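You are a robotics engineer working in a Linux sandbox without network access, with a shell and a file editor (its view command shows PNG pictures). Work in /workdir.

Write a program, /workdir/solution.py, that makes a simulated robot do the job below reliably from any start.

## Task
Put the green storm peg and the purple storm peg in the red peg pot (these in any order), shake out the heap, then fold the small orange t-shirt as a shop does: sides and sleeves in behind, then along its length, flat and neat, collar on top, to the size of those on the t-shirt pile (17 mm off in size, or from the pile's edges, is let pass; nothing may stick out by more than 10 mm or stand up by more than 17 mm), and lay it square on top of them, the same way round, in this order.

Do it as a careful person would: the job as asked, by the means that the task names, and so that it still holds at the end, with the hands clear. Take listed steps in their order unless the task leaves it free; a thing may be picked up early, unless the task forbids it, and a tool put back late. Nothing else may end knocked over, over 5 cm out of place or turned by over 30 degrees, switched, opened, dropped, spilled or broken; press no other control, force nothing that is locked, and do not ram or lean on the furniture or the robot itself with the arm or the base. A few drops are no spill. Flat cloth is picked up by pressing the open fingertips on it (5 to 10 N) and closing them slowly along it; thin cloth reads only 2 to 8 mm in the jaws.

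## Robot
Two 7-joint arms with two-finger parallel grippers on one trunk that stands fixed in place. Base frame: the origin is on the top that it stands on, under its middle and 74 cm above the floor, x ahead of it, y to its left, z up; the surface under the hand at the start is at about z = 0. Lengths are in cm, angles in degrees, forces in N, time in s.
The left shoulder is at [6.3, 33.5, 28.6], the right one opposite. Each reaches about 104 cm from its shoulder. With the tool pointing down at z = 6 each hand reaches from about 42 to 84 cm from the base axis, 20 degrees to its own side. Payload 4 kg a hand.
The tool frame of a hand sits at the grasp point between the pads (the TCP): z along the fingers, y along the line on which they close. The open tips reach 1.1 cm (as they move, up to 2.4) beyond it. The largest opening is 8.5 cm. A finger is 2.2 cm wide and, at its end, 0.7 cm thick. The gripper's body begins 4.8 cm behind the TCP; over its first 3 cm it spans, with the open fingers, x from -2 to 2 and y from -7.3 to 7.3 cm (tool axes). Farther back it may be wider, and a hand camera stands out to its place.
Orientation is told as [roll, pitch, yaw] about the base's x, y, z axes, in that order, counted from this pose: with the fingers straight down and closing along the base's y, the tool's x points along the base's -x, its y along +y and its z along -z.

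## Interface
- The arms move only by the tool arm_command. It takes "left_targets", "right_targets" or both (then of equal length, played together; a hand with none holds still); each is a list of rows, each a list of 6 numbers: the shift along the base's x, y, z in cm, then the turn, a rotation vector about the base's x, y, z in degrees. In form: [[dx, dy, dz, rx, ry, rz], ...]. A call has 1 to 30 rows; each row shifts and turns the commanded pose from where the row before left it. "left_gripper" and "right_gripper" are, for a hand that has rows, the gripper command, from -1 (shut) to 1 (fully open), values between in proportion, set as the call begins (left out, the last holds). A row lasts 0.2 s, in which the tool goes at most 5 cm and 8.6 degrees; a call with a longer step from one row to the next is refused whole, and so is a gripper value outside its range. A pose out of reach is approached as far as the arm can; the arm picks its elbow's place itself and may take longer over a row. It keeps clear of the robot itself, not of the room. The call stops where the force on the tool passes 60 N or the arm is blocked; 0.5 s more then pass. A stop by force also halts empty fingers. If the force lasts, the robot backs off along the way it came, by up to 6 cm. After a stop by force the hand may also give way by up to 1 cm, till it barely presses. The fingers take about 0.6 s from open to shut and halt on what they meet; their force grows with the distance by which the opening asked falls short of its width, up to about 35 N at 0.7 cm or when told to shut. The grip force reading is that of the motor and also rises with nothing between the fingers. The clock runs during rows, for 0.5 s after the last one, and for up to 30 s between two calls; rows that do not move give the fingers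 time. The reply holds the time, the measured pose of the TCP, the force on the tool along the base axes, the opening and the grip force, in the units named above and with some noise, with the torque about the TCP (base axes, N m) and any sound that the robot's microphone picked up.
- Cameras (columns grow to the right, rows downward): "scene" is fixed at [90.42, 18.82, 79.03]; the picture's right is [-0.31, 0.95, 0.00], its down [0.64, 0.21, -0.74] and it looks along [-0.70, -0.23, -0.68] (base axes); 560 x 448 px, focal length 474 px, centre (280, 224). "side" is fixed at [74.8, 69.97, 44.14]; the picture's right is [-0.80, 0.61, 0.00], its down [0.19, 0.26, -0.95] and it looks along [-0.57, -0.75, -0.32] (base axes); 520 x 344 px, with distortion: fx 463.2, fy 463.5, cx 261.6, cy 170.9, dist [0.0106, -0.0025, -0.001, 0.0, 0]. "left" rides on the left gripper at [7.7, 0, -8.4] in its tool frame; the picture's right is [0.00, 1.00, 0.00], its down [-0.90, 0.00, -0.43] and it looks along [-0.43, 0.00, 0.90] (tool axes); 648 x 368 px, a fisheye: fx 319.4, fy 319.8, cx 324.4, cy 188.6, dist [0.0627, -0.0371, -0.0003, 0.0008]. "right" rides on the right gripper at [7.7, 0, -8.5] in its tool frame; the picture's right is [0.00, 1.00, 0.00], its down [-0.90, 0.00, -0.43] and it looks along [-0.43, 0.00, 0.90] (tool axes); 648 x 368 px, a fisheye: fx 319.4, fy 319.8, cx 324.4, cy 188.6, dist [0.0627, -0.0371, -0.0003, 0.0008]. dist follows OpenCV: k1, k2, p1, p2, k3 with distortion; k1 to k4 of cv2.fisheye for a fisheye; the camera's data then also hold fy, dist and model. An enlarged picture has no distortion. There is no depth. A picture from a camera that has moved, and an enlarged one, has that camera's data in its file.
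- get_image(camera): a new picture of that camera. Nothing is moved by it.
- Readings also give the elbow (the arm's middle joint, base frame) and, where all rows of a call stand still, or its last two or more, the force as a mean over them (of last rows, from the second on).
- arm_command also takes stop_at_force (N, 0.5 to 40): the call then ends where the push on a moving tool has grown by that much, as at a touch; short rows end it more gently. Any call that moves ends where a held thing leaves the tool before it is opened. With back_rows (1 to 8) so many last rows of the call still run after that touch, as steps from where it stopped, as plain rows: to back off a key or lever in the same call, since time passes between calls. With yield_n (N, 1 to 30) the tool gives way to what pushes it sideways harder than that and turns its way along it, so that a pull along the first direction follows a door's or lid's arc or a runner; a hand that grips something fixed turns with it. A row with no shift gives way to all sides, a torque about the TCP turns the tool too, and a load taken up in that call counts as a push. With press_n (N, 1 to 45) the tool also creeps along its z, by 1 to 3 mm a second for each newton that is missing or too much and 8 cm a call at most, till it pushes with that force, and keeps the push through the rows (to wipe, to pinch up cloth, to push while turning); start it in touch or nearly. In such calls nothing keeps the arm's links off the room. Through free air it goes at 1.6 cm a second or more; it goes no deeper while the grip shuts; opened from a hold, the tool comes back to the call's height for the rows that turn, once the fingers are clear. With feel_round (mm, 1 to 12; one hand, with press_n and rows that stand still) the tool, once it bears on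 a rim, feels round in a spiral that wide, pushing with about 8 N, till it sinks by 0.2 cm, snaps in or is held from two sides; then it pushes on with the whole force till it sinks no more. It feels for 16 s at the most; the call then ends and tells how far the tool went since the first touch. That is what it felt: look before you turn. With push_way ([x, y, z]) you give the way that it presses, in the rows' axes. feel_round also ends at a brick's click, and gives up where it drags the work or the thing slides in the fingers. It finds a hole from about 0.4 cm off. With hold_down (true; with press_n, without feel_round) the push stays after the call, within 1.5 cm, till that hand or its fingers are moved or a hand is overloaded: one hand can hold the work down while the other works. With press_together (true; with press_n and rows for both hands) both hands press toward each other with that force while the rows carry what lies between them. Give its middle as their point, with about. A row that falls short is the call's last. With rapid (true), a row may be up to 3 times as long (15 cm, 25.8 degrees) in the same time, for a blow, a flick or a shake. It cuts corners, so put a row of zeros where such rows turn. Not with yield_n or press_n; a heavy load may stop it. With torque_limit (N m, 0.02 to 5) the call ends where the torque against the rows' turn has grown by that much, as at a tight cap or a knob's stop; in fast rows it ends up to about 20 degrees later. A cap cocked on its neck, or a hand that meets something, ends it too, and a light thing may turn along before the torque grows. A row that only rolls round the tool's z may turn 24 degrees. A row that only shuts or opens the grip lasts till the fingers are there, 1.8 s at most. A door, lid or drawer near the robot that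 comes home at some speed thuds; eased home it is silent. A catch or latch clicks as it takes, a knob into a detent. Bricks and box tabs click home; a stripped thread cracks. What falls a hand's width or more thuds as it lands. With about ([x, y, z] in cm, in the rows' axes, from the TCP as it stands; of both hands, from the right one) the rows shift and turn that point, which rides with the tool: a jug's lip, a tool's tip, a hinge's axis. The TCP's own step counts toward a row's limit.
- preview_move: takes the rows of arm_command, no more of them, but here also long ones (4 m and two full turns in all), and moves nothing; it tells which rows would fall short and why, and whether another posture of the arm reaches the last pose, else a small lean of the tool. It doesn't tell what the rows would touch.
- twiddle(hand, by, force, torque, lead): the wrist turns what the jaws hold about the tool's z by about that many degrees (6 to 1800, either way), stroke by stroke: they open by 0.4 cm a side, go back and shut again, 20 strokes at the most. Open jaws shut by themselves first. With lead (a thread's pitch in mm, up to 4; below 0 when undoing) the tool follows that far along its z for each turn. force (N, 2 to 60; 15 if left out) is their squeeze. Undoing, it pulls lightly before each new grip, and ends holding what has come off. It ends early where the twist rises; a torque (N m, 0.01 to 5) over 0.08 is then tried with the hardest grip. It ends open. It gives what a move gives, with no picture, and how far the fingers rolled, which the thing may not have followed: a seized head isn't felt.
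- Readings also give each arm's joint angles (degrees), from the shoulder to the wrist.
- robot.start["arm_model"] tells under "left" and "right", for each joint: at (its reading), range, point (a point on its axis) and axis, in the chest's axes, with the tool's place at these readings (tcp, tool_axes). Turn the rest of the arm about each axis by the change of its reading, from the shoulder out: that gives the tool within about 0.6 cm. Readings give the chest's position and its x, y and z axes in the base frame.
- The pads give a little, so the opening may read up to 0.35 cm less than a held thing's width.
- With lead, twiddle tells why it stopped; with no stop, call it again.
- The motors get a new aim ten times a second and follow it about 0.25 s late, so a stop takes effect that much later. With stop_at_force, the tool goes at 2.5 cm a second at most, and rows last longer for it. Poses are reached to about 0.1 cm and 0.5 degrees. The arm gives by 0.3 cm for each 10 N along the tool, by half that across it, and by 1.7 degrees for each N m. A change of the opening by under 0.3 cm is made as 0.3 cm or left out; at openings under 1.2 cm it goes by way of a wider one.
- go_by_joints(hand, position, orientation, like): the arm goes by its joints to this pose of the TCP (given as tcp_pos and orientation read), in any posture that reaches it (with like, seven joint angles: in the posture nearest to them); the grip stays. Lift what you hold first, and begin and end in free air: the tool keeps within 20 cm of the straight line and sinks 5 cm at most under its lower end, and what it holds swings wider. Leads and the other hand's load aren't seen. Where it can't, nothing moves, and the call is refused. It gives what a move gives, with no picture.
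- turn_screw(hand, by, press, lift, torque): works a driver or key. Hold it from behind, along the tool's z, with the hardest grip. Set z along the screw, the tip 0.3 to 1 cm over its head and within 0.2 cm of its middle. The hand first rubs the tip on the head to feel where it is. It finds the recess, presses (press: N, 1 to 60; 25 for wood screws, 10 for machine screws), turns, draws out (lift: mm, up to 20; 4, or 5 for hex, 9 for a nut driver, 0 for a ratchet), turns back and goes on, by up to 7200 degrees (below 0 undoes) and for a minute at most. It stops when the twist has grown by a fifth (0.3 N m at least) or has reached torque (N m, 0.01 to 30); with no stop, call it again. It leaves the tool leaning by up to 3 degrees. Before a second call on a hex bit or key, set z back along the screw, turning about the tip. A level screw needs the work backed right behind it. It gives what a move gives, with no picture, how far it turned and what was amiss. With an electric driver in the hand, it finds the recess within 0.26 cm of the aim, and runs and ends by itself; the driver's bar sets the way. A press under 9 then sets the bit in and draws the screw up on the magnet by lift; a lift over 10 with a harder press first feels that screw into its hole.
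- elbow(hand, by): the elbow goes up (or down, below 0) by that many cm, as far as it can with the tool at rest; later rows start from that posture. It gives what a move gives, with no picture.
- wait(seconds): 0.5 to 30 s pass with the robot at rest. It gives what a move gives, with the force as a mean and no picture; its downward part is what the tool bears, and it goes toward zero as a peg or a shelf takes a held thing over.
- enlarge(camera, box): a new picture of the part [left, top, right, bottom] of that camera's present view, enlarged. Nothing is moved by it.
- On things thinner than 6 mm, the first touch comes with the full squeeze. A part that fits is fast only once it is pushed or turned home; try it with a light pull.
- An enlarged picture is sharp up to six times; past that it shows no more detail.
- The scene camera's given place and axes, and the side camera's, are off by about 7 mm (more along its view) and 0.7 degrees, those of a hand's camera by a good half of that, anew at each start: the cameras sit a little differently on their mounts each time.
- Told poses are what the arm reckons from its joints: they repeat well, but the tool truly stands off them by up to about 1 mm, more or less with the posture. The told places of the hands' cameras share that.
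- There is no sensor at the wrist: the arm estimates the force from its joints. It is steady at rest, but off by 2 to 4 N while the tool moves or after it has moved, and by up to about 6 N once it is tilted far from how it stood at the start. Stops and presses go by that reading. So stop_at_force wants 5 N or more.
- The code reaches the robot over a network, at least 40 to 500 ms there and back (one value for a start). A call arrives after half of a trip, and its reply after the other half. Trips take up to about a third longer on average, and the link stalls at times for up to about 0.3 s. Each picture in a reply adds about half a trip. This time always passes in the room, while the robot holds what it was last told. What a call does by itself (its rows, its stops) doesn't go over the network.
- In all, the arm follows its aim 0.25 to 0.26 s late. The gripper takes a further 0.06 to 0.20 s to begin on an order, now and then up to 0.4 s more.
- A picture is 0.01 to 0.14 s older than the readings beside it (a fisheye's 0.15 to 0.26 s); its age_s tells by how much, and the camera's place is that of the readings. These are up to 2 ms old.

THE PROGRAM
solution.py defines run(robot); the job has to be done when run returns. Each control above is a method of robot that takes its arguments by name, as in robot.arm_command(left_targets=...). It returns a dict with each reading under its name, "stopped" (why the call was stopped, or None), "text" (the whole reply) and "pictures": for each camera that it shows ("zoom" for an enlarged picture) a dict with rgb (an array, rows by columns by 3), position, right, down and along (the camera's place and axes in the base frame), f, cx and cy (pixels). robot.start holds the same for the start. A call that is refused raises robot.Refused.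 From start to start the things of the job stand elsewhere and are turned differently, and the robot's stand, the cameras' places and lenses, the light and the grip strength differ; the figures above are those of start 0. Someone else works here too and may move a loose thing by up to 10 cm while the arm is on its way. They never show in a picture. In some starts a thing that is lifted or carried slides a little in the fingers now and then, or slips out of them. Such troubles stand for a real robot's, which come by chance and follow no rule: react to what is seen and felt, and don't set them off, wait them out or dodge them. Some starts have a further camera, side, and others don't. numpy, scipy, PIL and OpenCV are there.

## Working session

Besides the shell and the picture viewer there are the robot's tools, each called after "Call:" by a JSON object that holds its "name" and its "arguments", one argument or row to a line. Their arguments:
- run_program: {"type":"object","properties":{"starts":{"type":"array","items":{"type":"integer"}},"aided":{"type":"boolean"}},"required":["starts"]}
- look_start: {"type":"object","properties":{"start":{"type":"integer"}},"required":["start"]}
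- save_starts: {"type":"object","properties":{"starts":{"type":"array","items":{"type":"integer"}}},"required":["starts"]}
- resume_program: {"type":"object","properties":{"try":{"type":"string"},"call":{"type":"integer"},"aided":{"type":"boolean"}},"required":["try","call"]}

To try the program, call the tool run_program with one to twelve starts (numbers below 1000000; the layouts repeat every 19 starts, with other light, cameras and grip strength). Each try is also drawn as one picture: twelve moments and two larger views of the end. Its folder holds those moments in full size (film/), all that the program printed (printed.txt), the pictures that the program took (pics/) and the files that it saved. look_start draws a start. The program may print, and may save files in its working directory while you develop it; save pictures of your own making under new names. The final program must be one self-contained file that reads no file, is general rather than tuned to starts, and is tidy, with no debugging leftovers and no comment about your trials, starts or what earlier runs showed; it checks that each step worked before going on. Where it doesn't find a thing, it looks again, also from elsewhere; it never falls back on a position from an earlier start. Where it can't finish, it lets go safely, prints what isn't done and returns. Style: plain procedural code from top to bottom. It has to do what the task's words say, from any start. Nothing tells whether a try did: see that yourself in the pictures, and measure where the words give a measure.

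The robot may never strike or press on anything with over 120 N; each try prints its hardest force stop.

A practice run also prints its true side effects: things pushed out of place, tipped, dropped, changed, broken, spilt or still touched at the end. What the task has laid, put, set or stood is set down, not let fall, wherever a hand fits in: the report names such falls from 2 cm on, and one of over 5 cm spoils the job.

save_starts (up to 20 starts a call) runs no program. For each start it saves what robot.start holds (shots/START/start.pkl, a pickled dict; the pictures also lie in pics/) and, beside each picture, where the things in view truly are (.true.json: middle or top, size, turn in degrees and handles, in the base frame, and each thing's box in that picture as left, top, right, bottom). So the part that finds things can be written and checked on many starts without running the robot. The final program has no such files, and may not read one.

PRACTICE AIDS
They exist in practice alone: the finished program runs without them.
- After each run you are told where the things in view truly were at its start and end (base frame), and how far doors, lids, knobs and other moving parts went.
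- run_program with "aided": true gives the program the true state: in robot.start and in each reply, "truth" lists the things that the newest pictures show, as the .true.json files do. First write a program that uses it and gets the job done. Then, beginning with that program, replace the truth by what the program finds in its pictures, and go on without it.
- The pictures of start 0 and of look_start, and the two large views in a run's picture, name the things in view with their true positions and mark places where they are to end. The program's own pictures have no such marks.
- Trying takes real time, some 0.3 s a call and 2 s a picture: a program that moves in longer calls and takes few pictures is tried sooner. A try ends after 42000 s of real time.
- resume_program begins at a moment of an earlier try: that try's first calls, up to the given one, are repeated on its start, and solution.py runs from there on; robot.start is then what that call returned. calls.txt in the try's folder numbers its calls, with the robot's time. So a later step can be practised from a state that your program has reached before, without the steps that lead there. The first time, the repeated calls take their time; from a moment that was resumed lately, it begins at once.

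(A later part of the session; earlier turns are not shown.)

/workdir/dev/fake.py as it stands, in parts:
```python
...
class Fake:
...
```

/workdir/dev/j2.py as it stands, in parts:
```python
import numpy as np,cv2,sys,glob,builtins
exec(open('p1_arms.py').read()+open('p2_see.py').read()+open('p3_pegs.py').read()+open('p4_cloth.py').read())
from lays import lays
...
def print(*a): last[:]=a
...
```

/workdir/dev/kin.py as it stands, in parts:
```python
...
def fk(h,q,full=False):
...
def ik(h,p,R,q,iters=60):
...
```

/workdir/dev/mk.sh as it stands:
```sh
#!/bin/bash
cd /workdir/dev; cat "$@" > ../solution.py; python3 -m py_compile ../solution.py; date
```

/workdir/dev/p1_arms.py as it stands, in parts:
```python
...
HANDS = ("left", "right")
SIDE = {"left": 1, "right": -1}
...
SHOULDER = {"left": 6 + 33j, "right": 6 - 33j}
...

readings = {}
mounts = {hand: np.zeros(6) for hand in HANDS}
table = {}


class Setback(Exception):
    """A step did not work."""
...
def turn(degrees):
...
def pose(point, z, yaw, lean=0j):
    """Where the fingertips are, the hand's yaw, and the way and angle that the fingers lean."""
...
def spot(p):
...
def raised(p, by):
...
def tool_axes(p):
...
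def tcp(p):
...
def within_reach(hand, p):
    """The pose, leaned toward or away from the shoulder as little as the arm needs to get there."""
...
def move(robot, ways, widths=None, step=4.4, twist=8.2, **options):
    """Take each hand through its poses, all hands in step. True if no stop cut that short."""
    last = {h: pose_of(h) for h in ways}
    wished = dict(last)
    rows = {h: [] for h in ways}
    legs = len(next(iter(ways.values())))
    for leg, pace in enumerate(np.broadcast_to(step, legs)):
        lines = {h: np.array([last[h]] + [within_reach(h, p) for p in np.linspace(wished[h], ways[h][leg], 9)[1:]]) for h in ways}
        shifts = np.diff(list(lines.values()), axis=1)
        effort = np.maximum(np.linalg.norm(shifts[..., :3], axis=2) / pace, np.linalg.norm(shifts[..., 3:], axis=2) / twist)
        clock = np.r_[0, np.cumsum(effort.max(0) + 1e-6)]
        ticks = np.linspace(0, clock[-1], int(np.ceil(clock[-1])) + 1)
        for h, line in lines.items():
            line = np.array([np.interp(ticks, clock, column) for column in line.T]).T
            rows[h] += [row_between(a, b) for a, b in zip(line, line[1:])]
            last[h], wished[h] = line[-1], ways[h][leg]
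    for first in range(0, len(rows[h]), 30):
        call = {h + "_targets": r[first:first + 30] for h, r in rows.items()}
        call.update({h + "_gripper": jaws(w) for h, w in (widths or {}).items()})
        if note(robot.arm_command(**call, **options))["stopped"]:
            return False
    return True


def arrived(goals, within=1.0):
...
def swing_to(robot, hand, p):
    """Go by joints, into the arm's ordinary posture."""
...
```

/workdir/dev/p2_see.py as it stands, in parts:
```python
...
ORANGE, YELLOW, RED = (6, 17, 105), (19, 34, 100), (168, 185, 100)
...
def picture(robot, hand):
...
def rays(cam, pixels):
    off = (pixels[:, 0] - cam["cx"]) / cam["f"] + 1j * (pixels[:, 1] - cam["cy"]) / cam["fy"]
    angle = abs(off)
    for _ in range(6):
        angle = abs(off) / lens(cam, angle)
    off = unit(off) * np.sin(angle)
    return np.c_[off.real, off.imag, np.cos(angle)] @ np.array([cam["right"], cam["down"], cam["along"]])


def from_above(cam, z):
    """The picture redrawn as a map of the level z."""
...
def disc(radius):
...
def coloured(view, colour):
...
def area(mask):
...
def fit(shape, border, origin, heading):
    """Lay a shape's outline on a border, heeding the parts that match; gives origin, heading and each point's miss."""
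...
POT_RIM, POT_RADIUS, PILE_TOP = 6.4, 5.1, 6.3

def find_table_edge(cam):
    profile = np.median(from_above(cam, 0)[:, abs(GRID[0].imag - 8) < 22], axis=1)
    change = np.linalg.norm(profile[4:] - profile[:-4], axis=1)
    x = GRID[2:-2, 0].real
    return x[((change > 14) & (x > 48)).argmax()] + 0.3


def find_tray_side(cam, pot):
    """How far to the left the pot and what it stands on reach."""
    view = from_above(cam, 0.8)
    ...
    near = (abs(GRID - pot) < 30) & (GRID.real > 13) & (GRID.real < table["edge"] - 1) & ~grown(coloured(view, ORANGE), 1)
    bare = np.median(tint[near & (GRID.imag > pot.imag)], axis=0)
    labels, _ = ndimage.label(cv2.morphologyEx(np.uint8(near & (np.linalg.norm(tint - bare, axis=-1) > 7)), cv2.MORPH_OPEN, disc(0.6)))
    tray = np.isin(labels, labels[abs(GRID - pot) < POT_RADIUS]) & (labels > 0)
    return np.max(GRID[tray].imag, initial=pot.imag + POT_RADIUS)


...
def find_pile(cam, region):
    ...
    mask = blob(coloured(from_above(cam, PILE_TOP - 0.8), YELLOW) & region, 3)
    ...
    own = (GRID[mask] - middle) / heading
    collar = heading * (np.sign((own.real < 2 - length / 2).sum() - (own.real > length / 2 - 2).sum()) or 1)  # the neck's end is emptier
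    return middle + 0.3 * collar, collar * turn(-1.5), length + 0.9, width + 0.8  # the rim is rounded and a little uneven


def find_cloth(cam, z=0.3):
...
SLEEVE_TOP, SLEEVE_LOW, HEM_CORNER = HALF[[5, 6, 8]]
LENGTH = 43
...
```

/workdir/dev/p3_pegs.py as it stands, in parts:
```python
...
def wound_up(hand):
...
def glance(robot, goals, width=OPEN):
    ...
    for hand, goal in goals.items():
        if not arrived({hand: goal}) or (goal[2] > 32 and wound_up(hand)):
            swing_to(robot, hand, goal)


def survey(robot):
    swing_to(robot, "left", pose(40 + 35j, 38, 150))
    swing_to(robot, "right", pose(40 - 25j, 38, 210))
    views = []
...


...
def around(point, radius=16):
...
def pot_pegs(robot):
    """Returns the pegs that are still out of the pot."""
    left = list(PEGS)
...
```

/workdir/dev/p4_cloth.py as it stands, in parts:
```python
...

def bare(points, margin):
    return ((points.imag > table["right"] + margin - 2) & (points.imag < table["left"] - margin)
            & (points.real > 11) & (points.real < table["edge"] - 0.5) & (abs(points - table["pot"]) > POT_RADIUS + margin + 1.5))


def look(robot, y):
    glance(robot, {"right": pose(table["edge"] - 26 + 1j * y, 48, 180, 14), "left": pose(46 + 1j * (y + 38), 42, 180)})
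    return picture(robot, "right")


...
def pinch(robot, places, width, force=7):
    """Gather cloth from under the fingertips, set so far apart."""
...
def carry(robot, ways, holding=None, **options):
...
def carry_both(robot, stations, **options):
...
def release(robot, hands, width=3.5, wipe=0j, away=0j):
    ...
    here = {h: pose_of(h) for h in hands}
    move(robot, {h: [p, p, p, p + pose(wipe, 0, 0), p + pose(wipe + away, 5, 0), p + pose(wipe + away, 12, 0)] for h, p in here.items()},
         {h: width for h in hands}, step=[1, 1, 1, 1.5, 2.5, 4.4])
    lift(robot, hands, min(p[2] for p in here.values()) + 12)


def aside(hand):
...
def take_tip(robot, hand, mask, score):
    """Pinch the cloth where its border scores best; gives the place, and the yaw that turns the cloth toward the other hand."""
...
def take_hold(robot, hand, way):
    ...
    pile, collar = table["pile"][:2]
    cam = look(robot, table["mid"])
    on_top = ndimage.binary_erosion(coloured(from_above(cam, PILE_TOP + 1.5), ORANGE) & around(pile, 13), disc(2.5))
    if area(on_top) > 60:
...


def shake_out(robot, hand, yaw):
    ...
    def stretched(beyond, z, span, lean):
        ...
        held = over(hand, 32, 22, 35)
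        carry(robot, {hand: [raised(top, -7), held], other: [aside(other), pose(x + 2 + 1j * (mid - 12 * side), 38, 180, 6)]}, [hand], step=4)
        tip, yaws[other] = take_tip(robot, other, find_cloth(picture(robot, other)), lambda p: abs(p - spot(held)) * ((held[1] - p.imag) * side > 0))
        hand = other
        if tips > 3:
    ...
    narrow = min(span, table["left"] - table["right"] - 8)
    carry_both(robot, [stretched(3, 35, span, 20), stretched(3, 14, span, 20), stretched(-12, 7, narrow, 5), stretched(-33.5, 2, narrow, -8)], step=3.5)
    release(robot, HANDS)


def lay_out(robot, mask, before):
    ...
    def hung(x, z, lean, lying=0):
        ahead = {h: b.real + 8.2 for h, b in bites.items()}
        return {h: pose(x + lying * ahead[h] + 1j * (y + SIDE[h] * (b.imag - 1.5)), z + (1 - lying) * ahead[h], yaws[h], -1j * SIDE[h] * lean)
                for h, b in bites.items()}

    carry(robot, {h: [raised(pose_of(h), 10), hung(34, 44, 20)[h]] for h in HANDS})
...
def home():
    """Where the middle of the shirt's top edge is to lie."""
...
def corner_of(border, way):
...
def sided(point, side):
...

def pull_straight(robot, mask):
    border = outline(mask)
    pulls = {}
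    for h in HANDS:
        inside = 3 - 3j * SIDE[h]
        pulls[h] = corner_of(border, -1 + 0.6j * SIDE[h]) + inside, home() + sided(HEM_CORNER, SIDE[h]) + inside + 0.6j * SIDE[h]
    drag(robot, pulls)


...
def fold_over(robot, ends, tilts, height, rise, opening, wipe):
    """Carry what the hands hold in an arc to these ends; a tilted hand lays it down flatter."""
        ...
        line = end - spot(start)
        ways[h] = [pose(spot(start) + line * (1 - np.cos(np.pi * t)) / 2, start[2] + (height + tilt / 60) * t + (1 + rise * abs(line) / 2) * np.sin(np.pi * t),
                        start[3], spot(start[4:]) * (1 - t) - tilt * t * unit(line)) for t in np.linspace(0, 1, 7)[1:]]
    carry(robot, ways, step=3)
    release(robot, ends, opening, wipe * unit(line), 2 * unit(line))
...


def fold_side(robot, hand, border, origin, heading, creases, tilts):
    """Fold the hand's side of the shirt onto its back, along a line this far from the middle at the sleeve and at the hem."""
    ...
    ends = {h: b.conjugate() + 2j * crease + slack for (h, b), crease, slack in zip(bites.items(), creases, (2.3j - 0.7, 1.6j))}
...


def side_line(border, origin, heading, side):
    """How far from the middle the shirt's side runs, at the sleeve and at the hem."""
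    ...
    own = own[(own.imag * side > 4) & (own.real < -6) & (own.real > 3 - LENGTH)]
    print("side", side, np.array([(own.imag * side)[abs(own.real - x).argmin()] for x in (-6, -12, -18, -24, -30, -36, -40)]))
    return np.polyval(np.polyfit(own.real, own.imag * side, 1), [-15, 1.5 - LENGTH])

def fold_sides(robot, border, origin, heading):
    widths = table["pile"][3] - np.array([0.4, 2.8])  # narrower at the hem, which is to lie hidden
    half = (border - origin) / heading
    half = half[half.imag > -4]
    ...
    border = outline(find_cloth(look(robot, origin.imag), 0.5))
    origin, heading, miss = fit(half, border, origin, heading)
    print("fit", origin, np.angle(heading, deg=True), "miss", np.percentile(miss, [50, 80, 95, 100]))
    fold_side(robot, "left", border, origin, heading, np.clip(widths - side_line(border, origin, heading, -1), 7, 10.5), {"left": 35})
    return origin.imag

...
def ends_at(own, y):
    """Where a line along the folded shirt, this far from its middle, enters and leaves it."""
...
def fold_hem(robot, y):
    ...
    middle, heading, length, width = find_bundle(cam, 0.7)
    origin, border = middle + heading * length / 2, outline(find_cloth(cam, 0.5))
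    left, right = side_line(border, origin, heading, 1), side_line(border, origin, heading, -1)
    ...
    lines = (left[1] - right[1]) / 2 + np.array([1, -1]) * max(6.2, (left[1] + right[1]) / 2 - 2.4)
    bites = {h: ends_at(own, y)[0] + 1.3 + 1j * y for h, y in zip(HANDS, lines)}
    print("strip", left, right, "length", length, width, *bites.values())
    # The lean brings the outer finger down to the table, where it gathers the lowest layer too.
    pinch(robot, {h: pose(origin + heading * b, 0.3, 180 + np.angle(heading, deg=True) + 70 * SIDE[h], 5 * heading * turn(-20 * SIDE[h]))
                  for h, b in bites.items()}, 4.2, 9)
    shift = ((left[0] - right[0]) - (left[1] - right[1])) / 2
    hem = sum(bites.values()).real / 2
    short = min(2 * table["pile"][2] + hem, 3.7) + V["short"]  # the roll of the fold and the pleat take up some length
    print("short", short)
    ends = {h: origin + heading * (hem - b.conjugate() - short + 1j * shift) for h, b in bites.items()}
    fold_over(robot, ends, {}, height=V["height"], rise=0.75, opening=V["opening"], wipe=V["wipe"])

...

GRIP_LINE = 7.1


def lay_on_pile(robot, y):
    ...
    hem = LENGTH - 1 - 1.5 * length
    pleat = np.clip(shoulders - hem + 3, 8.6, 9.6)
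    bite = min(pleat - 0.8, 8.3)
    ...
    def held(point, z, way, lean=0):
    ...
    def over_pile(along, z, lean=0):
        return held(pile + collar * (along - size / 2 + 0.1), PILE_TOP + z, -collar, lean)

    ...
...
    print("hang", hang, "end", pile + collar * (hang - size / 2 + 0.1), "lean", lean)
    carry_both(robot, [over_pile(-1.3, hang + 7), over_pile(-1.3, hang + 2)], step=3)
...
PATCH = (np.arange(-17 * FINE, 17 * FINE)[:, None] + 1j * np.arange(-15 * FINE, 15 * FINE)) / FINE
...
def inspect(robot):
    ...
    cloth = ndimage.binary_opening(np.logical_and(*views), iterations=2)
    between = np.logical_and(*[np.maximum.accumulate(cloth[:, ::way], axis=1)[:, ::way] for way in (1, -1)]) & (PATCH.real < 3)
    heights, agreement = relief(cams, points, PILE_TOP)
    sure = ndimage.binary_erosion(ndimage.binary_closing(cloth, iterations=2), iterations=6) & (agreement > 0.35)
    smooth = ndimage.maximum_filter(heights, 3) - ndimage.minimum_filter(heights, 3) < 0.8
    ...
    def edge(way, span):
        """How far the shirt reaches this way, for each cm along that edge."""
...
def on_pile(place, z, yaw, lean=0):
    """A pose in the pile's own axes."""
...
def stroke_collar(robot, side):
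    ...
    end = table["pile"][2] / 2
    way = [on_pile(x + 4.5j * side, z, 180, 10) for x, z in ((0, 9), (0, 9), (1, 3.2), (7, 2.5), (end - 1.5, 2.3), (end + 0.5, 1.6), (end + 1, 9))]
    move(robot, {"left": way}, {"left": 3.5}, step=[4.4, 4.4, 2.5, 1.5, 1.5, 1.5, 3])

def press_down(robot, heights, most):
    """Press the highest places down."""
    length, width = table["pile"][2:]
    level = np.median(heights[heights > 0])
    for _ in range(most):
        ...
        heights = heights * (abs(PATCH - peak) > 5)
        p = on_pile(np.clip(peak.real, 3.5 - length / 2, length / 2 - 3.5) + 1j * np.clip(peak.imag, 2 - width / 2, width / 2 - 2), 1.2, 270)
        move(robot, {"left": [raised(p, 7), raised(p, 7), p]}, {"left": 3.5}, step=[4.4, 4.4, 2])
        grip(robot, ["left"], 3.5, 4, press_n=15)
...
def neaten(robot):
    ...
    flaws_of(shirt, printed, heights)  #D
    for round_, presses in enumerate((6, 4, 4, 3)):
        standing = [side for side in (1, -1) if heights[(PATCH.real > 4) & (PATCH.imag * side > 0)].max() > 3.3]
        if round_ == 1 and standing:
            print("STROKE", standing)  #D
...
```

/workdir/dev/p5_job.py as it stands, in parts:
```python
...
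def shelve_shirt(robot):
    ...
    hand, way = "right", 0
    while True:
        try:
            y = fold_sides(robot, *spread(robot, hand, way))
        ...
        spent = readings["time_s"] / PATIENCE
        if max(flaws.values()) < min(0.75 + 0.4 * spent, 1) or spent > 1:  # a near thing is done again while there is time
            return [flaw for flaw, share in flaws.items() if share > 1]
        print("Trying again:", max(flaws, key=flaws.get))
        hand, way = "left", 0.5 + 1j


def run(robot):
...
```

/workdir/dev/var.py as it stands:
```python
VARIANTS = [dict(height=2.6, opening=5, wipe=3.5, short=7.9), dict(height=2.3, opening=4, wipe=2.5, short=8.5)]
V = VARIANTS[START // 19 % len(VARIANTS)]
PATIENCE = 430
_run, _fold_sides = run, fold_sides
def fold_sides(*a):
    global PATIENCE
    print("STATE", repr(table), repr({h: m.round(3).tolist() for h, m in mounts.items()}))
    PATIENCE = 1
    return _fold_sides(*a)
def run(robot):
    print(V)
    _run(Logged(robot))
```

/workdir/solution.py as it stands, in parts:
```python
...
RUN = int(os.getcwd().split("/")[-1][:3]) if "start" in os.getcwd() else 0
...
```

```bash
cd /workdir/dev; cat > q2.py <<'E'
from kin import fk,ik
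import re,glob
exec(open('p1_arms.py').read())
np.set_printoptions(precision=0,suppress=True,linewidth=200)
def dev(h,q0,p,R):
    q1,e=ik(h,p,R,[0,10,0,85,0,70,0],200)
    P=np.array([fk(h,q)[0] for q in np.linspace(q0,q1,21)]); a,b=P[0],P[-1]
    t=np.clip((P-a)@(b-a)/max((b-a)@(b-a),1e-6),0,1)
    return round(np.linalg.norm(P-a-t[:,None]*(b-a),axis=1).max()), round(min(a[2],b[2])-P[:,2].min())
seen=0
for f in sorted(glob.glob('/workdir/runs/02[234]_start*/log.txt')):
    L=open(f).read().split('\n')
    for i,l in enumerate(L):
        w=l.split()
        if len(w)>2 and w[1].endswith('glance/move'):
            for H,p,q in re.findall(r'([LR])\[(.*?)\] w\S+ F\S+ q\[(.*?)\]',l):
                q=np.array(eval(q)); p=np.array(eval(p)); h={'L':'left','R':'right'}[H]
                if p[2]>32 and (abs(q[:5:2]).max()>100 or abs(q[0]+q[2])>130):
                    if 'lay_on_pile/take_stock' in l:
                        seen+=1
                        if seen>2: continue
                    out=[dev(h,q,*fk(h,q))]+[dev(h,q,tcp(n),tool_axes(n)) for n in (pose(SHOULDER[h]+34,42,180),pose(40+25j*SIDE[h],42,180))]
                    print(f[14:26],w[1][:22],H,p[:3],q,'swung' if 'swing' in L[i+1] else '-',out)
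E
python3 q2.py
```

```text
022_start760 lay_on_pile/take_stock L [32. 22. 48.] [ -71   20 -133   81   28  104  -54] swung [(7, 6), (5, 2), (4, 2)]
022_start760 lay_on_pile/take_stock L [32. 22. 48.] [ -72   20 -133   81   27  104  -53] swung [(7, 6), (5, 2), (4, 2)]
022_start778 look/look/glance/move L [46. 40. 42.] [126 -21 115  68  19 103  -6] swung [(11, 0), (8, 0), (9, 0)]
022_start780 inspect/close_ups/glan L [34. 39. 41.] [ 75  42 130  91 -18  99 -58] swung [(9, 8), (10, 9), (10, 9)]
022_start780 inspect/close_ups/glan L [37. 50. 41.] [-154  -25  -94   72  -17  106  -56] swung [(11, 0), (8, 0), (8, 0)]
022_start786 look/look/glance/move R [27.  3. 48.] [-69 -35 -75  58 -34 112 -25] - [(14, 0), (11, 0), (12, 0)]
022_start786 look/look/glance/move R [27.  3. 48.] [-69 -32 -80  57 -30 110 -28] - [(14, 0), (10, 0), (11, 0)]
022_start791 look/look/glance/move R [32.  0. 48.] [ 94  13  47  61   1 101 -48] - [(1, 1), (5, 0), (3, 0)]
022_start791 look/look/glance/move R [32.  0. 48.] [ 99  14  56  61  -2 101 -45] - [(2, 2), (5, 0), (4, 0)]
022_start800 inspect/close_ups/glan L [32. 42. 41.] [-82 -22 -50  94  -4  88 -78] - [(2, 0), (3, 0), (3, 0)]
022_start800 inspect/close_ups/glan L [42. 47. 41.] [-157  -32 -103   60  -16  111  -64] swung [(18, 0), (12, 0), (12, 0)]
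022_start800 look/look/glance/move L [46. 45. 42.] [120 -26 106  66  26 105  -5] swung [(13, 0), (10, 0), (10, 0)]
022_start800 inspect/close_ups/glan L [32. 42. 41.] [-118   15 -133   94   29   97 -123] swung [(5, 4), (4, 3), (4, 3)]
022_start808 look/look/glance/move R [27.  0. 48.] [-67 -35 -69  61 -35 112 -21] - [(12, 0), (10, 0), (11, 0)]
022_start808 look/look/glance/move R [27.  0. 48.] [-65 -28 -81  61 -25 107 -30] - [(11, 0), (9, 0), (9, 0)]
022_start812 look/look/glance/move R [27. -1. 48.] [101   7  41  66   7 102 -58] swung [(1, 1), (5, 0), (3, 0)]
022_start812 look/look/glance/move L [46. 40. 42.] [-52  32 -86  65  34 109 -21] - [(4, 3), (3, 3), (3, 3)]
022_start812 look/look/glance/move R [27.  0. 48.] [100   9  41  64   6 102 -57] - [(1, 1), (5, 0), (3, 0)]
022_start822 look/look/glance/move L [46. 47. 42.] [128 -20 132  64  15 103   9] swung [(13, 0), (8, 0), (9, 0)]
022_start823 look/look/glance/move R [27.  1. 48.] [-68 -35 -69  61 -35 112 -21] - [(12, 0), (10, 0), (11, 0)]
022_start823 look/look/glance/move R [27.  1. 48.] [-66 -30 -79  61 -27 108 -28] - [(11, 0), (9, 0), (10, 0)]
022_start823 look/look/glance/move R [27. -0. 48.] [103   8  44  65   7 102 -58] swung [(1, 1), (5, 0), (3, 0)]
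022_start823 inspect/close_ups/glan L [33. 34. 41.] [ 72  53 140  91 -26 109 -49] swung [(10, 9), (12, 9), (12, 10)]
022_start823 inspect/close_ups/glan L [36. 45. 41.] [-142  -26  -87   74  -18  108  -60] swung [(10, 0), (8, 0), (8, 0)]
022_start823 look/look/glance/move R [27.  1. 48.] [-67 -33 -73  61 -32 111 -24] - [(12, 0), (10, 0), (10, 0)]
022_start823 look/look/glance/move L [46. 39. 42.] [123 -28  96  68  29 106 -17] swung [(13, 0), (10, 0), (11, 0)]
022_start823 look/look/glance/move R [27.  1. 48.] [-67 -30 -79  60 -28 109 -27] swung [(12, 0), (9, 0), (10, 0)]
022_start823 look/look/glance/move L [46. 39. 42.] [125 -23 107  68  22 104 -11] swung [(11, 0), (9, 0), (9, 0)]
022_start834 look/look/glance/move L [46. 46. 42.] [-56  33 -83  62  35 110 -12] - [(4, 3), (3, 3), (3, 2)]
022_start834 find_room/take_stock/g L [32. 22. 48.] [ -89   16 -139   81   21  101  -44] - [(6, 6), (4, 2), (3, 1)]
022_start834 look/look/glance/move L [46. 46. 42.] [-57  32 -83  62  34 109 -12] - [(4, 3), (3, 2), (3, 2)]
022_start834 spread/take_hold/glanc L [46. 50. 36.] [-64  36 -83  72  36 101 -10] - [(4, 4), (4, 1), (4, 1)]
022_start834 look/look/glance/move L [46. 46. 42.] [-57  33 -83  62  35 110 -12] - [(4, 3), (3, 3), (3, 2)]
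023_start857 inspect/close_ups/glan L [32. 42. 41.] [-130   13 -140   94   26   95 -119] swung [(5, 4), (4, 3), (3, 3)]
023_start857 inspect/close_ups/glan L [32. 42. 41.] [-127   13 -138   94   26   95 -119] swung [(5, 4), (3, 3), (3, 3)]
023_start857 inspect/close_ups/glan L [32. 42. 41.] [-90 -26 -50  94  -9  89 -70] - [(3, 0), (3, 0), (3, 0)]
023_start857 inspect/close_ups/glan L [42. 47. 41.] [-157  -32 -103   61  -16  111  -64] swung [(18, 0), (12, 0), (12, 0)]
023_start858 look/look/glance/move R [27.  6. 48.] [ 95  17  40  54   1 105 -57] - [(2, 2), (7, 0), (5, 0)]
023_start858 look/look/glance/move R [27.  6. 48.] [101  20  53  54  -5 106 -53] swung [(2, 2), (7, 0), (5, 0)]
023_start858 inspect/close_ups/glan L [33. 48. 41.] [ -69   15  -65   76   20  108 -102] - [(1, 1), (2, 1), (2, 1)]
023_start858 inspect/close_ups/glan L [33. 49. 41.] [-145  -23  -91   76  -10  105  -58] swung [(8, 0), (7, 0), (6, 0)]
023_start862 look/look/glance/move R [27.  3. 48.] [-70 -36 -72  58 -37 113 -24] - [(14, 0), (11, 0), (12, 0)]
023_start862 look/look/glance/move R [27.  3. 48.] [-69 -32 -80  57 -30 110 -29] - [(14, 0), (10, 0), (11, 0)]
023_start862 look/look/glance/move R [27.  8. 48.] [-77 -36 -86  47 -36 114 -35] - [(20, 0), (13, 0), (14, 0)]
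023_start862 spread/take_hold/glanc R [ 46. -34.  36.] [-136  -25 -102   78  -25   96   30] swung [(12, 0), (6, 0), (7, 0)]
023_start862 look/look/glance/move R [27.  3. 48.] [-71 -38 -68  58 -40 115 -22] - [(15, 0), (12, 0), (12, 0)]
023_start862 look/look/glance/move R [27.  3. 48.] [-69 -32 -80  58 -30 110 -29] - [(13, 0), (10, 0), (11, 0)]
023_start862 look/look/glance/move R [27. 11. 48.] [-82 -38 -90  39 -40 117 -39] - [(25, 0), (15, 0), (16, 0)]
023_start862 look/look/glance/move R [27. 11. 48.] [ 93  27  46  41  -8 110 -55] - [(2, 2), (9, 0), (7, 0)]
023_start862 look/look/glance/move R [27.  9. 48.] [-80 -39 -82  44 -42 117 -34] - [(23, 0), (15, 0), (15, 0)]
023_start862 look/look/glance/move R [27.  9. 48.] [-79 -35 -92  44 -34 114 -38] - [(22, 0), (13, 0), (14, 0)]
023_start867 look/look/glance/move R [24.  2. 48.] [ 99   9  32  63   8 104 -65] - [(1, 1), (6, 0), (4, 0)]
023_start867 look/look/glance/move R [24.  0. 48.] [134  17  91  67  -8 103 -47] swung [(5, 4), (7, 0), (6, 0)]
023_start867 look/look/glance/move L [46. 40. 42.] [-51  39 -99  65  43 114 -28] - [(5, 5), (5, 4), (4, 4)]
023_start867 look/look/glance/move R [24.  0. 48.] [118   8  56  67   6 103 -61] swung [(2, 1), (6, 0), (4, 0)]
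023_start867 look/look/glance/move L [46. 40. 42.] [-50  39 -98  64  43 115 -29] - [(5, 4), (4, 4), (4, 4)]
023_start867 look/look/glance/move L [46. 38. 42.] [-50  32 -87  65  34 109 -24] swung [(4, 4), (4, 3), (3, 3)]
023_start867 look/look/glance/move R [24.  0. 48.] [132  12  79  67  -1 102 -54] swung [(3, 3), (7, 0), (5, 0)]
023_start888 look/look/glance/move L [46. 38. 42.] [125 -24 102  69  25 104 -15] swung [(11, 0), (9, 0), (9, 0)]
023_start888 look/look/glance/move R [27.  2. 48.] [ 97  11  39  62   5 103 -58] - [(1, 1), (5, 0), (4, 0)]
023_start888 look/look/glance/move R [27.  1. 48.] [ 97   9  37  63   7 102 -59] - [(1, 1), (5, 0), (3, 0)]
023_start906 inspect/close_ups/glan L [25. 44. 41.] [-142   22 -154  100   27   99 -120] swung [(7, 7), (6, 5), (6, 5)]
023_start906 inspect/close_ups/glan L [35. 48. 41.] [-147  -26  -94   73  -10  106  -60] swung [(11, 0), (8, 0), (8, 0)]
023_start911 look/look/glance/move R [32.  5. 48.] [-83 -38 -77  50 -43 115 -23] - [(20, 0), (14, 0), (15, 0)]
023_start911 look/look/glance/move R [32.  5. 48.] [-83 -34 -88  50 -34 112 -27] - [(19, 0), (13, 0), (13, 0)]
024_start921 look/look/glance/move L [46. 45. 42.] [-156  -33  -91   63  -35  112   50] swung [(17, 0), (12, 0), (12, 0)]
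024_start921 inspect/close_ups/glan L [32. 41. 41.] [ 69  46 136  93 -21 100 -47] swung [(10, 9), (11, 9), (11, 10)]
024_start921 inspect/close_ups/glan L [35. 52. 41.] [-156  -24  -94   72  -16  105  -52] swung [(10, 0), (8, 0), (7, 0)]
024_start928 look/look/glance/move R [27.  5. 48.] [100  17  48  56  -1 104 -55] swung [(2, 2), (7, 0), (5, 0)]
024_start928 look/look/glance/move R [27.  5. 48.] [-75 -40 -70  53 -44 118 -24] - [(18, 0), (13, 0), (14, 0)]
024_start928 look/look/glance/move R [27.  5. 48.] [-72 -32 -86  54 -30 111 -32] - [(16, 0), (11, 0), (12, 0)]
024_start928 look/look/glance/move R [27.  9. 48.] [-81 -36 -92  43 -35 115 -38] - [(23, 0), (14, 0), (15, 0)]
024_start928 spread/take_hold/glanc R [ 46. -33.  36.] [-134  -25 -103   78  -24   95   27] swung [(12, 0), (6, 0), (7, 0)]
024_start932 inspect/close_ups/glan L [33. 39. 41.] [ 73  45 132  92 -20 100 -54] swung [(9, 9), (10, 9), (11, 9)]
024_start932 inspect/close_ups/glan L [36. 50. 41.] [-154  -25  -94   72  -17  106  -56] swung [(11, 0), (8, 0), (8, 0)]
024_start943 look/look/glance/move L [46. 38. 42.] [-145  -29  -94   65  -31  110   39] swung [(14, 0), (10, 0), (11, 0)]
024_start943 look/look/glance/move R [32. -1. 48.] [ 97  12  50  62   1 101 -48] swung [(2, 1), (5, 0), (3, 0)]
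```

```bash
cd /workdir/dev; mkdir -p old/r024; cp p?_*.py dbg.py var.py old/r024/; python3 - <<'E'
import re
def edit(f,pairs):
    s=open(f).read()
    for a,b in pairs:
        assert s.count(a)==1,(a,s.count(a)); s=s.replace(a,b)
    open(f,'w').write(s)
edit('p3_pegs.py',[('''        if not arrived({hand: goal}) or (goal[2] > 32 and wound_up(hand)):
''','''        if goal[2] > 32 and wound_up(hand):
            swing_to(robot, hand, pose(SHOULDER[hand] + 34, 42, 180))
        if not arrived({hand: goal}):
''')])
edit('p4_cloth.py',[
('+ V["short"]','+ 9.6'),
('height=V["height"], rise=0.75, opening=V["opening"], wipe=V["wipe"]','height=2.45, rise=0.75, opening=4.5, wipe=3.6'),
('np.clip(shoulders - hem + 3, 8.6, 9.6)','np.clip(shoulders - hem + 3.4, 8.7, 9.6)'),
('(along - size / 2 + 0.1), PILE_TOP','(along - size / 2 + 0.25), PILE_TOP'),
('(hang - size / 2 + 0.1), "lean"','(hang - size / 2 + 0.25), "lean"'),
('''    cam = look(robot, table["mid"])
    on_top''','''    for shift in (0, -12, 8):
        cam = look(robot, table["mid"] + shift)
        if area(coloured(from_above(cam, 0.3), ORANGE) & around(0, np.inf)) > 60:
            break
    on_top'''),
('''    print("side", side''','''    if own.size < 20:
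        raise Setback("a side of the shirt is out of shape")
    print("side", side'''),
])
s=open('p4_cloth.py').read()
s=re.sub(r'^(\s+(?:print\("(?!Trying)|snap\().*?)(  #D)?$',r'\1  #D',s,flags=re.M)
open('p4_cloth.py','w').write(s)
edit('p5_job.py',[('    while True:\n','    for _ in range(6):\n'),
('''            return [flaw for flaw, share in flaws.items() if share > 1]
''','            break\n'),
('''        hand, way = "left", 0.5 + 1j
''','''        hand, way = "left", 0.5 + 1j
    return [flaw for flaw, share in flaws.items() if share > 1]
'''),
('# a near thing is done again while there is time','# a narrow pass is redone while there is time')])
E
cat > fin.sh <<'E'
#!/bin/bash
cd /workdir/dev; cat p1_arms.py p2_see.py p3_pegs.py p4_cloth.py p5_job.py | grep -v '#D$' | python3 -c "
import sys,re
s=sys.stdin.read(); s=re.sub(r'\n+# -----', '\n\n\n# -----', s); open('../solution.py','w').write(s)"; python3 -m py_compile ../solution.py; python3 names.py ../solution.py; wc ../solution.py; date
E
chmod +x fin.sh; ./fin.sh; grep -n "print(\|snap\|V\[\|truth\|open(" ../solution.py; awk 'length>150{print NR": "length}' ../solution.py; sed -n '/^def lay_on_pile/,/^FINE/p' ../solution.py
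```

```text
unused {'run'}
unused local fold_sides {'miss'}
unused local fold_hem {'width'}
 1137  7099 52685 ../solution.py
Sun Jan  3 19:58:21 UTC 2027
385:def shows_print(cam, mask):
582:            print("Trying again:", trouble)
786:        print(h, "tip", tip, "dev", abs(slope[30:50] - 32).max(), "k", k, edge[k], np.angle(way, deg=True), pair)
850:                if shows_print(cam, mask):
858:            print("Trying again:", trouble)
1122:        print("Trying again:", max(flaws, key=flaws.get))
1137:    print("Not done: " + "; ".join(undone) if undone else "Done.")
761: 152
871: 159
984: 165
def lay_on_pile(robot, y):
    """Take the bundle up by its shoulders and hem together, and lay it over on to its other face."""
    take_stock(robot, ("pile",))
    pile, collar, size, breadth = table["pile"]
    cam = look(robot, y)
    middle, heading, length, width = find_bundle(cam, 1.0)
    if abs(length - size - 1.3) > 2.2 or abs(width - breadth) > 2:
        raise Setback("the folded shirt is not of the pile's size")
    own = (outline(find_cloth(cam, 0.4)) - middle) / heading
    # The inner finger gathers the hem, and the outer one the shoulder that lies under it.
    shoulders = np.mean([ends_at(own, GRIP_LINE * SIDE[h])[1] for h in HANDS])
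    hem = LENGTH - 1 - 1.5 * length
    pleat = np.clip(shoulders - hem + 3.4, 8.7, 9.6)
    bite = min(pleat - 0.8, 8.3)
    point, hang = middle + heading * (shoulders - pleat + bite / 2), length / 2 + shoulders - pleat + 0.4

    def held(point, z, way, lean=0):
        return {h: pose(point + 1j * way * GRIP_LINE * SIDE[h], z, 270 + np.angle(way, deg=True), (lean + 15j * (h == "right")) * way) for h in HANDS}

    def over_pile(along, z, lean=0):
        return held(pile + collar * (along - size / 2 + 0.25), PILE_TOP + z, -collar, lean)

    glance(robot, {"right": pose(36 - 12j, 30, 250), "left": pose(36 + 16j, 30, 230)})
    pinch(robot, held(point, 0.6, heading, -4), bite, 10)
    carry_both(robot, [held(point - back * heading, z, heading) for back, z in ((3, 9), (11, hang + 1), (11, PILE_TOP + hang + 7))], step=3)
    brush = pleat + 1.2
    lean = np.clip(1.8 * (over_pile(hang + brush, 0)["right"][0] - 22), -20, 0)  # keeps the right arm off the trunk and the left arm
    carry_both(robot, [over_pile(-1.3, hang + 7), over_pile(-1.3, hang + 2)], step=3)
    carry_both(robot, [over_pile(-1.3, hang), over_pile(0.28 * hang, 0.83 * hang), over_pile(hang - 3, 5, lean / 2), over_pile(hang, 1.7 - lean / 20, lean)], step=2)
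    release(robot, HANDS, 7, brush * collar)
    move(robot, {h: [raised(pose_of(h), 10) + pose(-8 * collar, 0, 0)] for h in HANDS})
    glance(robot, {"right": pose(44, 35, 230)})


FINE = 10  # pixels per cm in close views
```

```bash
cd /workdir/runs; grep -h "^strip" 02[1-4]*/log.txt | sed -E 's/.*length (\S+) (\S+).*/\1 \2/' | python3 -c "
import sys,numpy as np
a=np.loadtxt(sys.stdin); print(len(a),np.sort(a[:,0])[[0,1,2,-3,-2,-1]],np.sort(a[:,1])[[0,1,2,-3,-2,-1]])"; grep -h -A1 "^fit.*miss" 02[1-4]*/log.txt | grep "^side -1" | sed -E 's/.*\[(.*)\]/\1/' | python3 -c "
import sys,numpy as np
a=np.loadtxt(sys.stdin); print(len(a),a.min(0),a.max(0))"; grep -h "^folded" 02[1-4]*/log.txt | awk '{print $5}' | sort -n | sed -n '1p;2p;$p'; ls 024_start916/pics/*.png | xargs -n1 basename | tr '\n' ' '; cat $(ls 024_start916/pics/*zoom.json | tail -1)
```

```text
61 [42.4 42.5 42.8 44.3 44.6 44.7] [17.6 17.8 17.8 19.8 19.9 20.3]
61 [8.  8.  7.7 7.2 6.7 6.3 6.3] [10.3 10.1  9.7  9.3  9.2  8.9  9.2]
18.2
18.3
20.3
000_left.png 000_right.png 000_scene.png 000_side.png 006_left.png 007_right.png 010_left.png 011_right.png 013_left.png 014_right.png 017_left.png 018_right.png 020_left.png 021_right.png 025_right.png 027_right.png 034_right.png 038_right.png 042_right.png 045_left.png 046_right.png 050_right.png 052_right.png 058_right.png 062_right.png 067_right.png 069_left.png 070_right.png 071_right.png 074_right.png 075_zoom.png 087_left.png 099_right.png 110_left.png 120_zoom.png 124_right.png 125_zoom.png 136_zoom.png 139_right.png 140_zoom.png 148_right.png 149_zoom.png 157_zoom.png 166_right.png 167_zoom.png 174_zoom.png 179_right.png 180_zoom.png 188_zoom.png 193_left.png 194_right.png 196_right.png 197_zoom.png 199_zoom.png 201_zoom.png 210_zoom.png 213_zoom.png 219_zoom.png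 221_zoom.png 243_zoom.png 245_zoom.png 260_zoom.png 262_zoom.png {"position": [37.62, 44.7, 52.69], "right": [0.9304, 0.3474, -0.117], "down": [0.3665, -0.8752, 0.3159], "along": [0.0073, -0.3368, -0.9416], "f": 776.9, "cx": 325.1, "cy": 528.8, "age_s": 0.198}
```

```bash
cd /workdir/dev; sed -i -E 's/^(        print\(h, "tip".*)$/\1  #D/' p4_cloth.py; ./fin.sh >/dev/null; cp ../solution.py /workdir/dev/before_tidy.py; python3 - <<'E'
def edit(f,pairs):
    s=open(f).read()
    for a,b in pairs:
        assert s.count(a)==1,(a,s.count(a)); s=s.replace(a,b)
    open(f,'w').write(s)
edit('p1_arms.py',[
('''        lines = {h: np.array([last[h]] + [within_reach(h, p) for p in np.linspace(wished[h], ways[h][leg], 9)[1:]]) for h in ways}
''','''        lines = {h: np.array([last[h]] + [within_reach(h, p) for p in np.linspace(wished[h], ways[h][leg], 9)[1:]])
                 for h in ways}
'''),
('readings = {}\n','readings = {}  # the robot\'s latest\n'),
('for hand in HANDS}\ntable = {}\n','for hand in HANDS}  # each hand camera\'s shift and turn on its mount\ntable = {}  # where things were last seen\n'),
('range(0, len(rows[h]), 30)','range(0, max(map(len, rows.values())), 30)'),
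])
edit('p2_see.py',[
('def find_table_edge(cam):\n','def find_table_edge(cam):\n    """How far ahead the table ends."""\n'),
('''    labels, _ = ndimage.label(cv2.morphologyEx(np.uint8(near & (np.linalg.norm(tint - bare, axis=-1) > 7)), cv2.MORPH_OPEN, disc(0.6)))
''','''    covered = near & (np.linalg.norm(tint - top, axis=-1) > 7)
    labels, _ = ndimage.label(cv2.morphologyEx(np.uint8(covered), cv2.MORPH_OPEN, disc(0.6)))
'''),
('    bare = np.median(tint','    top = np.median(tint'),
('''    collar = heading * (np.sign((own.real < 2 - length / 2).sum() - (own.real > length / 2 - 2).sum()) or 1)  # the neck's end is emptier
''','''    behind, ahead = (own.real < 2 - length / 2).sum(), (own.real > length / 2 - 2).sum()
    collar = heading if ahead <= behind else -heading  # the neck leaves its end emptier
'''),
])
edit('p3_pegs.py',[('"""Returns the pegs','"""Gives the pegs'),
('def survey(robot):\n','def survey(robot):\n    """Look at the table from several sides, to calibrate the hand cameras and find its edge."""\n')])
edit('p4_cloth.py',[
('''    move(robot, {h: [p, p, p, p + pose(wipe, 0, 0), p + pose(wipe + away, 5, 0), p + pose(wipe + away, 12, 0)] for h, p in here.items()},
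         {h: width for h in hands}, step=[1, 1, 1, 1.5, 2.5, 4.4])
''','''    shifts = [pose(0j, 0, 0)] * 3 + [pose(wipe, 0, 0), pose(wipe + away, 5, 0), pose(wipe + away, 12, 0)]
    move(robot, {h: p + shifts for h, p in here.items()}, {h: width for h in hands}, step=[1, 1, 1, 1.5, 2.5, 4.4])
'''),
('def bare(points, margin):\n','def bare(points, margin):\n    """Which points lie on the table, clear of the tray, the pot and the pile."""\n'),
('def look(robot, y):\n','def look(robot, y):\n    """A picture from high over the table."""\n'),
('''        carry(robot, {hand: [raised(top, -7), held], other: [aside(other), pose(x + 2 + 1j * (mid - 12 * side), 38, 180, 6)]}, [hand], step=4)
        tip, yaws[other] = take_tip(robot, other, find_cloth(picture(robot, other)), lambda p: abs(p - spot(held)) * ((held[1] - p.imag) * side > 0))
''','''        watching = pose(x + 2 + 1j * (mid - 12 * side), 38, 180, 6)
        carry(robot, {hand: [raised(top, -7), held], other: [aside(other), watching]}, [hand], step=4)
        trail = find_cloth(picture(robot, other))
        tip, yaws[other] = take_tip(robot, other, trail, lambda p: abs(p - spot(held)) * ((held[1] - p.imag) * side > 0))
'''),
('''    carry_both(robot, [stretched(3, 35, span, 20), stretched(3, 14, span, 20), stretched(-12, 7, narrow, 5), stretched(-33.5, 2, narrow, -8)], step=3.5)
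''','''    carry_both(robot, [stretched(3, 35, span, 20), stretched(3, 14, span, 20),
                       stretched(-12, 7, narrow, 5), stretched(-33.5, 2, narrow, -8)], step=3.5)
'''),
('''        return {h: pose(x + lying * ahead[h] + 1j * (y + SIDE[h] * (b.imag - 1.5)), z + (1 - lying) * ahead[h], yaws[h], -1j * SIDE[h] * lean)
                for h, b in bites.items()}
''','''        return {h: pose(x + lying * ahead[h] + 1j * (y + SIDE[h] * (b.imag - 1.5)), z + (1 - lying) * ahead[h],
                        yaws[h], -1j * SIDE[h] * lean) for h, b in bites.items()}
'''),
('''def pull_straight(robot, mask):
''','''def pull_straight(robot, mask):
    """Draw the shirt back on to the table by its hem corners, which smooths it."""
'''),
('''        pulls[h] = corner_of(border, -1 + 0.6j * SIDE[h]) + inside, home() + sided(HEM_CORNER, SIDE[h]) + inside + 0.6j * SIDE[h]
''','''        pulls[h] = corner_of(border, -1 + 0.6j * SIDE[h]) + inside, home() + sided(HEM_CORNER + 0.6j, SIDE[h]) + inside
'''),
('''        ways[h] = [pose(spot(start) + line * (1 - np.cos(np.pi * t)) / 2, start[2] + (height + tilt / 60) * t + (1 + rise * abs(line) / 2) * np.sin(np.pi * t),
''','''        ways[h] = [pose(spot(start) + line * (1 - np.cos(np.pi * t)) / 2,
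                        start[2] + (height + tilt / 60) * t + (1 + rise * abs(line) / 2) * np.sin(np.pi * t),
'''),
('''    fold_over(robot, {h: origin + heading * sided(end, side) for h, end in ends.items()}, tilts, height=1.2, rise=0.6, opening=3, wipe=2.5)
''','''    ends = {h: origin + heading * sided(end, side) for h, end in ends.items()}
    fold_over(robot, ends, tilts, height=1.2, rise=0.6, opening=3, wipe=2.5)
'''),
('''def fold_sides(robot, border, origin, heading):
''','''def fold_sides(robot, border, origin, heading):
    """Fold both sides in to the pile's width; gives how far to the left the shirt then lies."""
'''),
('''    origin, heading, miss = fit(half, border, origin, heading)
    print("fit", origin, np.angle(heading, deg=True), "miss", np.percentile(miss, [50, 80, 95, 100]))  #D
    fold_side(robot, "left", border, origin, heading, np.clip(widths - side_line(border, origin, heading, -1), 7, 10.5), {"left": 35})
''','''    origin, heading, _ = fit(half, border, origin, heading)
    crease = side_line(border, origin, heading, -1)
    if abs(crease - widths / 2).max() > 3:
        raise Setback("the first side did not stay folded")
    fold_side(robot, "left", border, origin, heading, np.clip(widths - crease, 7, 10.5), {"left": 35})
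'''),
('''    origin, border = middle + heading * length / 2,''','''    if abs(length - LENGTH) > 4 or abs(width - table["pile"][3]) > 2.5:
        raise Setback("the sides are not folded to the pile's width")
    origin, border = middle + heading * length / 2,'''),
('''ends_at(own, y)[0] + 1.3 + 1j * y for h, y in zip(HANDS, lines)}''','''ends_at(own, line)[0] + 1.3 + 1j * line for h, line in zip(HANDS, lines)}'''),
('''    pinch(robot, {h: pose(origin + heading * b, 0.3, 180 + np.angle(heading, deg=True) + 70 * SIDE[h], 5 * heading * turn(-20 * SIDE[h]))
                  for h, b in bites.items()}, 4.2, 9)
''','''    pinch(robot, {h: pose(origin + heading * b, 0.3, 180 + np.angle(heading, deg=True) + 70 * SIDE[h],
                          5 * heading * turn(-20 * SIDE[h])) for h, b in bites.items()}, 4.2, 9)
'''),
('GRIP_LINE = 7.1\n','GRIP_LINE = 7.1  # from the middle of the folded shirt to each hand\n'),
('''        return {h: pose(point + 1j * way * GRIP_LINE * SIDE[h], z, 270 + np.angle(way, deg=True), (lean + 15j * (h == "right")) * way) for h in HANDS}
''','''        return {h: pose(point + 1j * way * GRIP_LINE * SIDE[h], z, 270 + np.angle(way, deg=True),
                        (lean + 15j * (h == "right")) * way) for h in HANDS}
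'''),
('''    carry_both(robot, [held(point - back * heading, z, heading) for back, z in ((3, 9), (11, hang + 1), (11, PILE_TOP + hang + 7))], step=3)
''','''    rising = (3, 9), (11, hang + 1), (11, PILE_TOP + hang + 7)
    carry_both(robot, [held(point - back * heading, z, heading) for back, z in rising], step=3)
'''),
('  # keeps the right arm off the trunk and the left arm','  # keeps the right arm off the trunk'),
('''over_pile(0.28 * hang, 0.83 * hang), over_pile(hang - 3''','''over_pile(0.28 * hang, 0.83 * hang),
                       over_pile(hang - 3'''),
('''FINE = 10  # pixels''','''# ---------------------------------------------------------------- checking and neatening

FINE = 10  # pixels'''),
('''    between = np.logical_and(*[np.maximum.accumulate(cloth[:, ::way], axis=1)[:, ::way] for way in (1, -1)]) & (PATCH.real < 3)
''','''    between = np.logical_and(*[np.maximum.accumulate(cloth[:, ::way], axis=1)[:, ::way] for way in (1, -1)])
    between &= PATCH.real < 3
'''),
('''    way = [on_pile(x + 4.5j * side, z, 180, 10) for x, z in ((0, 9), (0, 9), (1, 3.2), (7, 2.5), (end - 1.5, 2.3), (end + 0.5, 1.6), (end + 1, 9))]
''','''    stations = (0, 9), (0, 9), (1, 3.2), (7, 2.5), (end - 1.5, 2.3), (end + 0.5, 1.6), (end + 1, 9)
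    way = [on_pile(x + 4.5j * side, z, 180, 10) for x, z in stations]
'''),
('''        p = on_pile(np.clip(peak.real, 3.5 - length / 2, length / 2 - 3.5) + 1j * np.clip(peak.imag, 2 - width / 2, width / 2 - 2), 1.2, 270)
''','''        p = on_pile(spot(np.clip([peak.real, peak.imag], -inside, inside)), 1.2, 270)
'''),
('''    length, width = table["pile"][2:]
    level = np.median''','''    inside = np.array(table["pile"][2:]) / 2 - [3.5, 2]
    level = np.median'''),
('for round_, presses','for done, presses'),('if round_ == 1','if done == 1'),
])
E
./fin.sh; awk 'length>130{print NR": "length}' ../solution.py
cat > replay.py <<'E'
"""replay.py FILE RUN : feed a run's pictures to a solution on the kinematic stand-in; returns its calls"""
from fake import Fake
import sys,re,glob,os,json,importlib.util,numpy as np,cv2
def load(f):
    c=json.load(open(f[:-4]+'.json')); c={k:(np.array(v) if isinstance(v,list) and k!='dist' else v) for k,v in c.items()}
    c['rgb']=cv2.imread(f)[...,::-1].copy(); return c
def calls(file,run):
    d='/workdir/runs/'+run
    fs=sorted(f for f in glob.glob(d+'/pics/*.png') if not os.path.basename(f).startswith('000'))
    ls=[l for l in open(d+'/log.txt') if re.match(r'\d+ \S*\s(left|right|scene|side)\b',l)]
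    it=iter([f for l,f in zip(ls,fs) if ' scene' not in l[:90] and 'lay_on_pile/close_ups' not in l])
    sp=importlib.util.spec_from_file_location('s',file); S=importlib.util.module_from_spec(sp); sp.loader.exec_module(S)
    out=[]
    class R(Fake):
        def arm_command(s,**k):
            out.append(k); r=Fake.arm_command(s,**k)
            for h in s.w:
                if abs(s.w[h]-1)<.01: r[h+'_grip_width']=1.7
            return r
        def enlarge(s,camera,box): return {'pictures':{'zoom':load(next(it))}}
    try: S.run(R(6,lambda c:load(next(it))))
    except StopIteration: print('out of pictures')
    return out
if __name__=='__main__':
    for run in sys.argv[3:]:
        a,b=calls(sys.argv[1],run),calls(sys.argv[2],run)
        print(run,len(a),len(b),max(np.abs(np.array(x[k],float)-np.array(y[k],float)).max() for x,y in zip(a,b) for k in x))
E
time python3 replay.py before_tidy.py ../solution.py 024_start916 024_start921 024_start926 024_start932
```

```text
unused {'run'}
 1162  7245 53800 ../solution.py
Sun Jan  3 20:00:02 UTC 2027
274: 132
401: 132
740: 131
776: 131
Done.
Done.
024_start916 188 188 1.7852386235972517e-13
Done.
Done.
024_start921 174 174 1.0746958878371515e-13
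Trying again: the shirt's neck does not show
Done.
Trying again: the shirt's neck does not show
Done.
024_start926 234 234 0.0
Done.
Done.
024_start932 198 198 1.4889323362568194e-13
real	1m13.233s
user	1m17.579s
sys	0m3.472s
```

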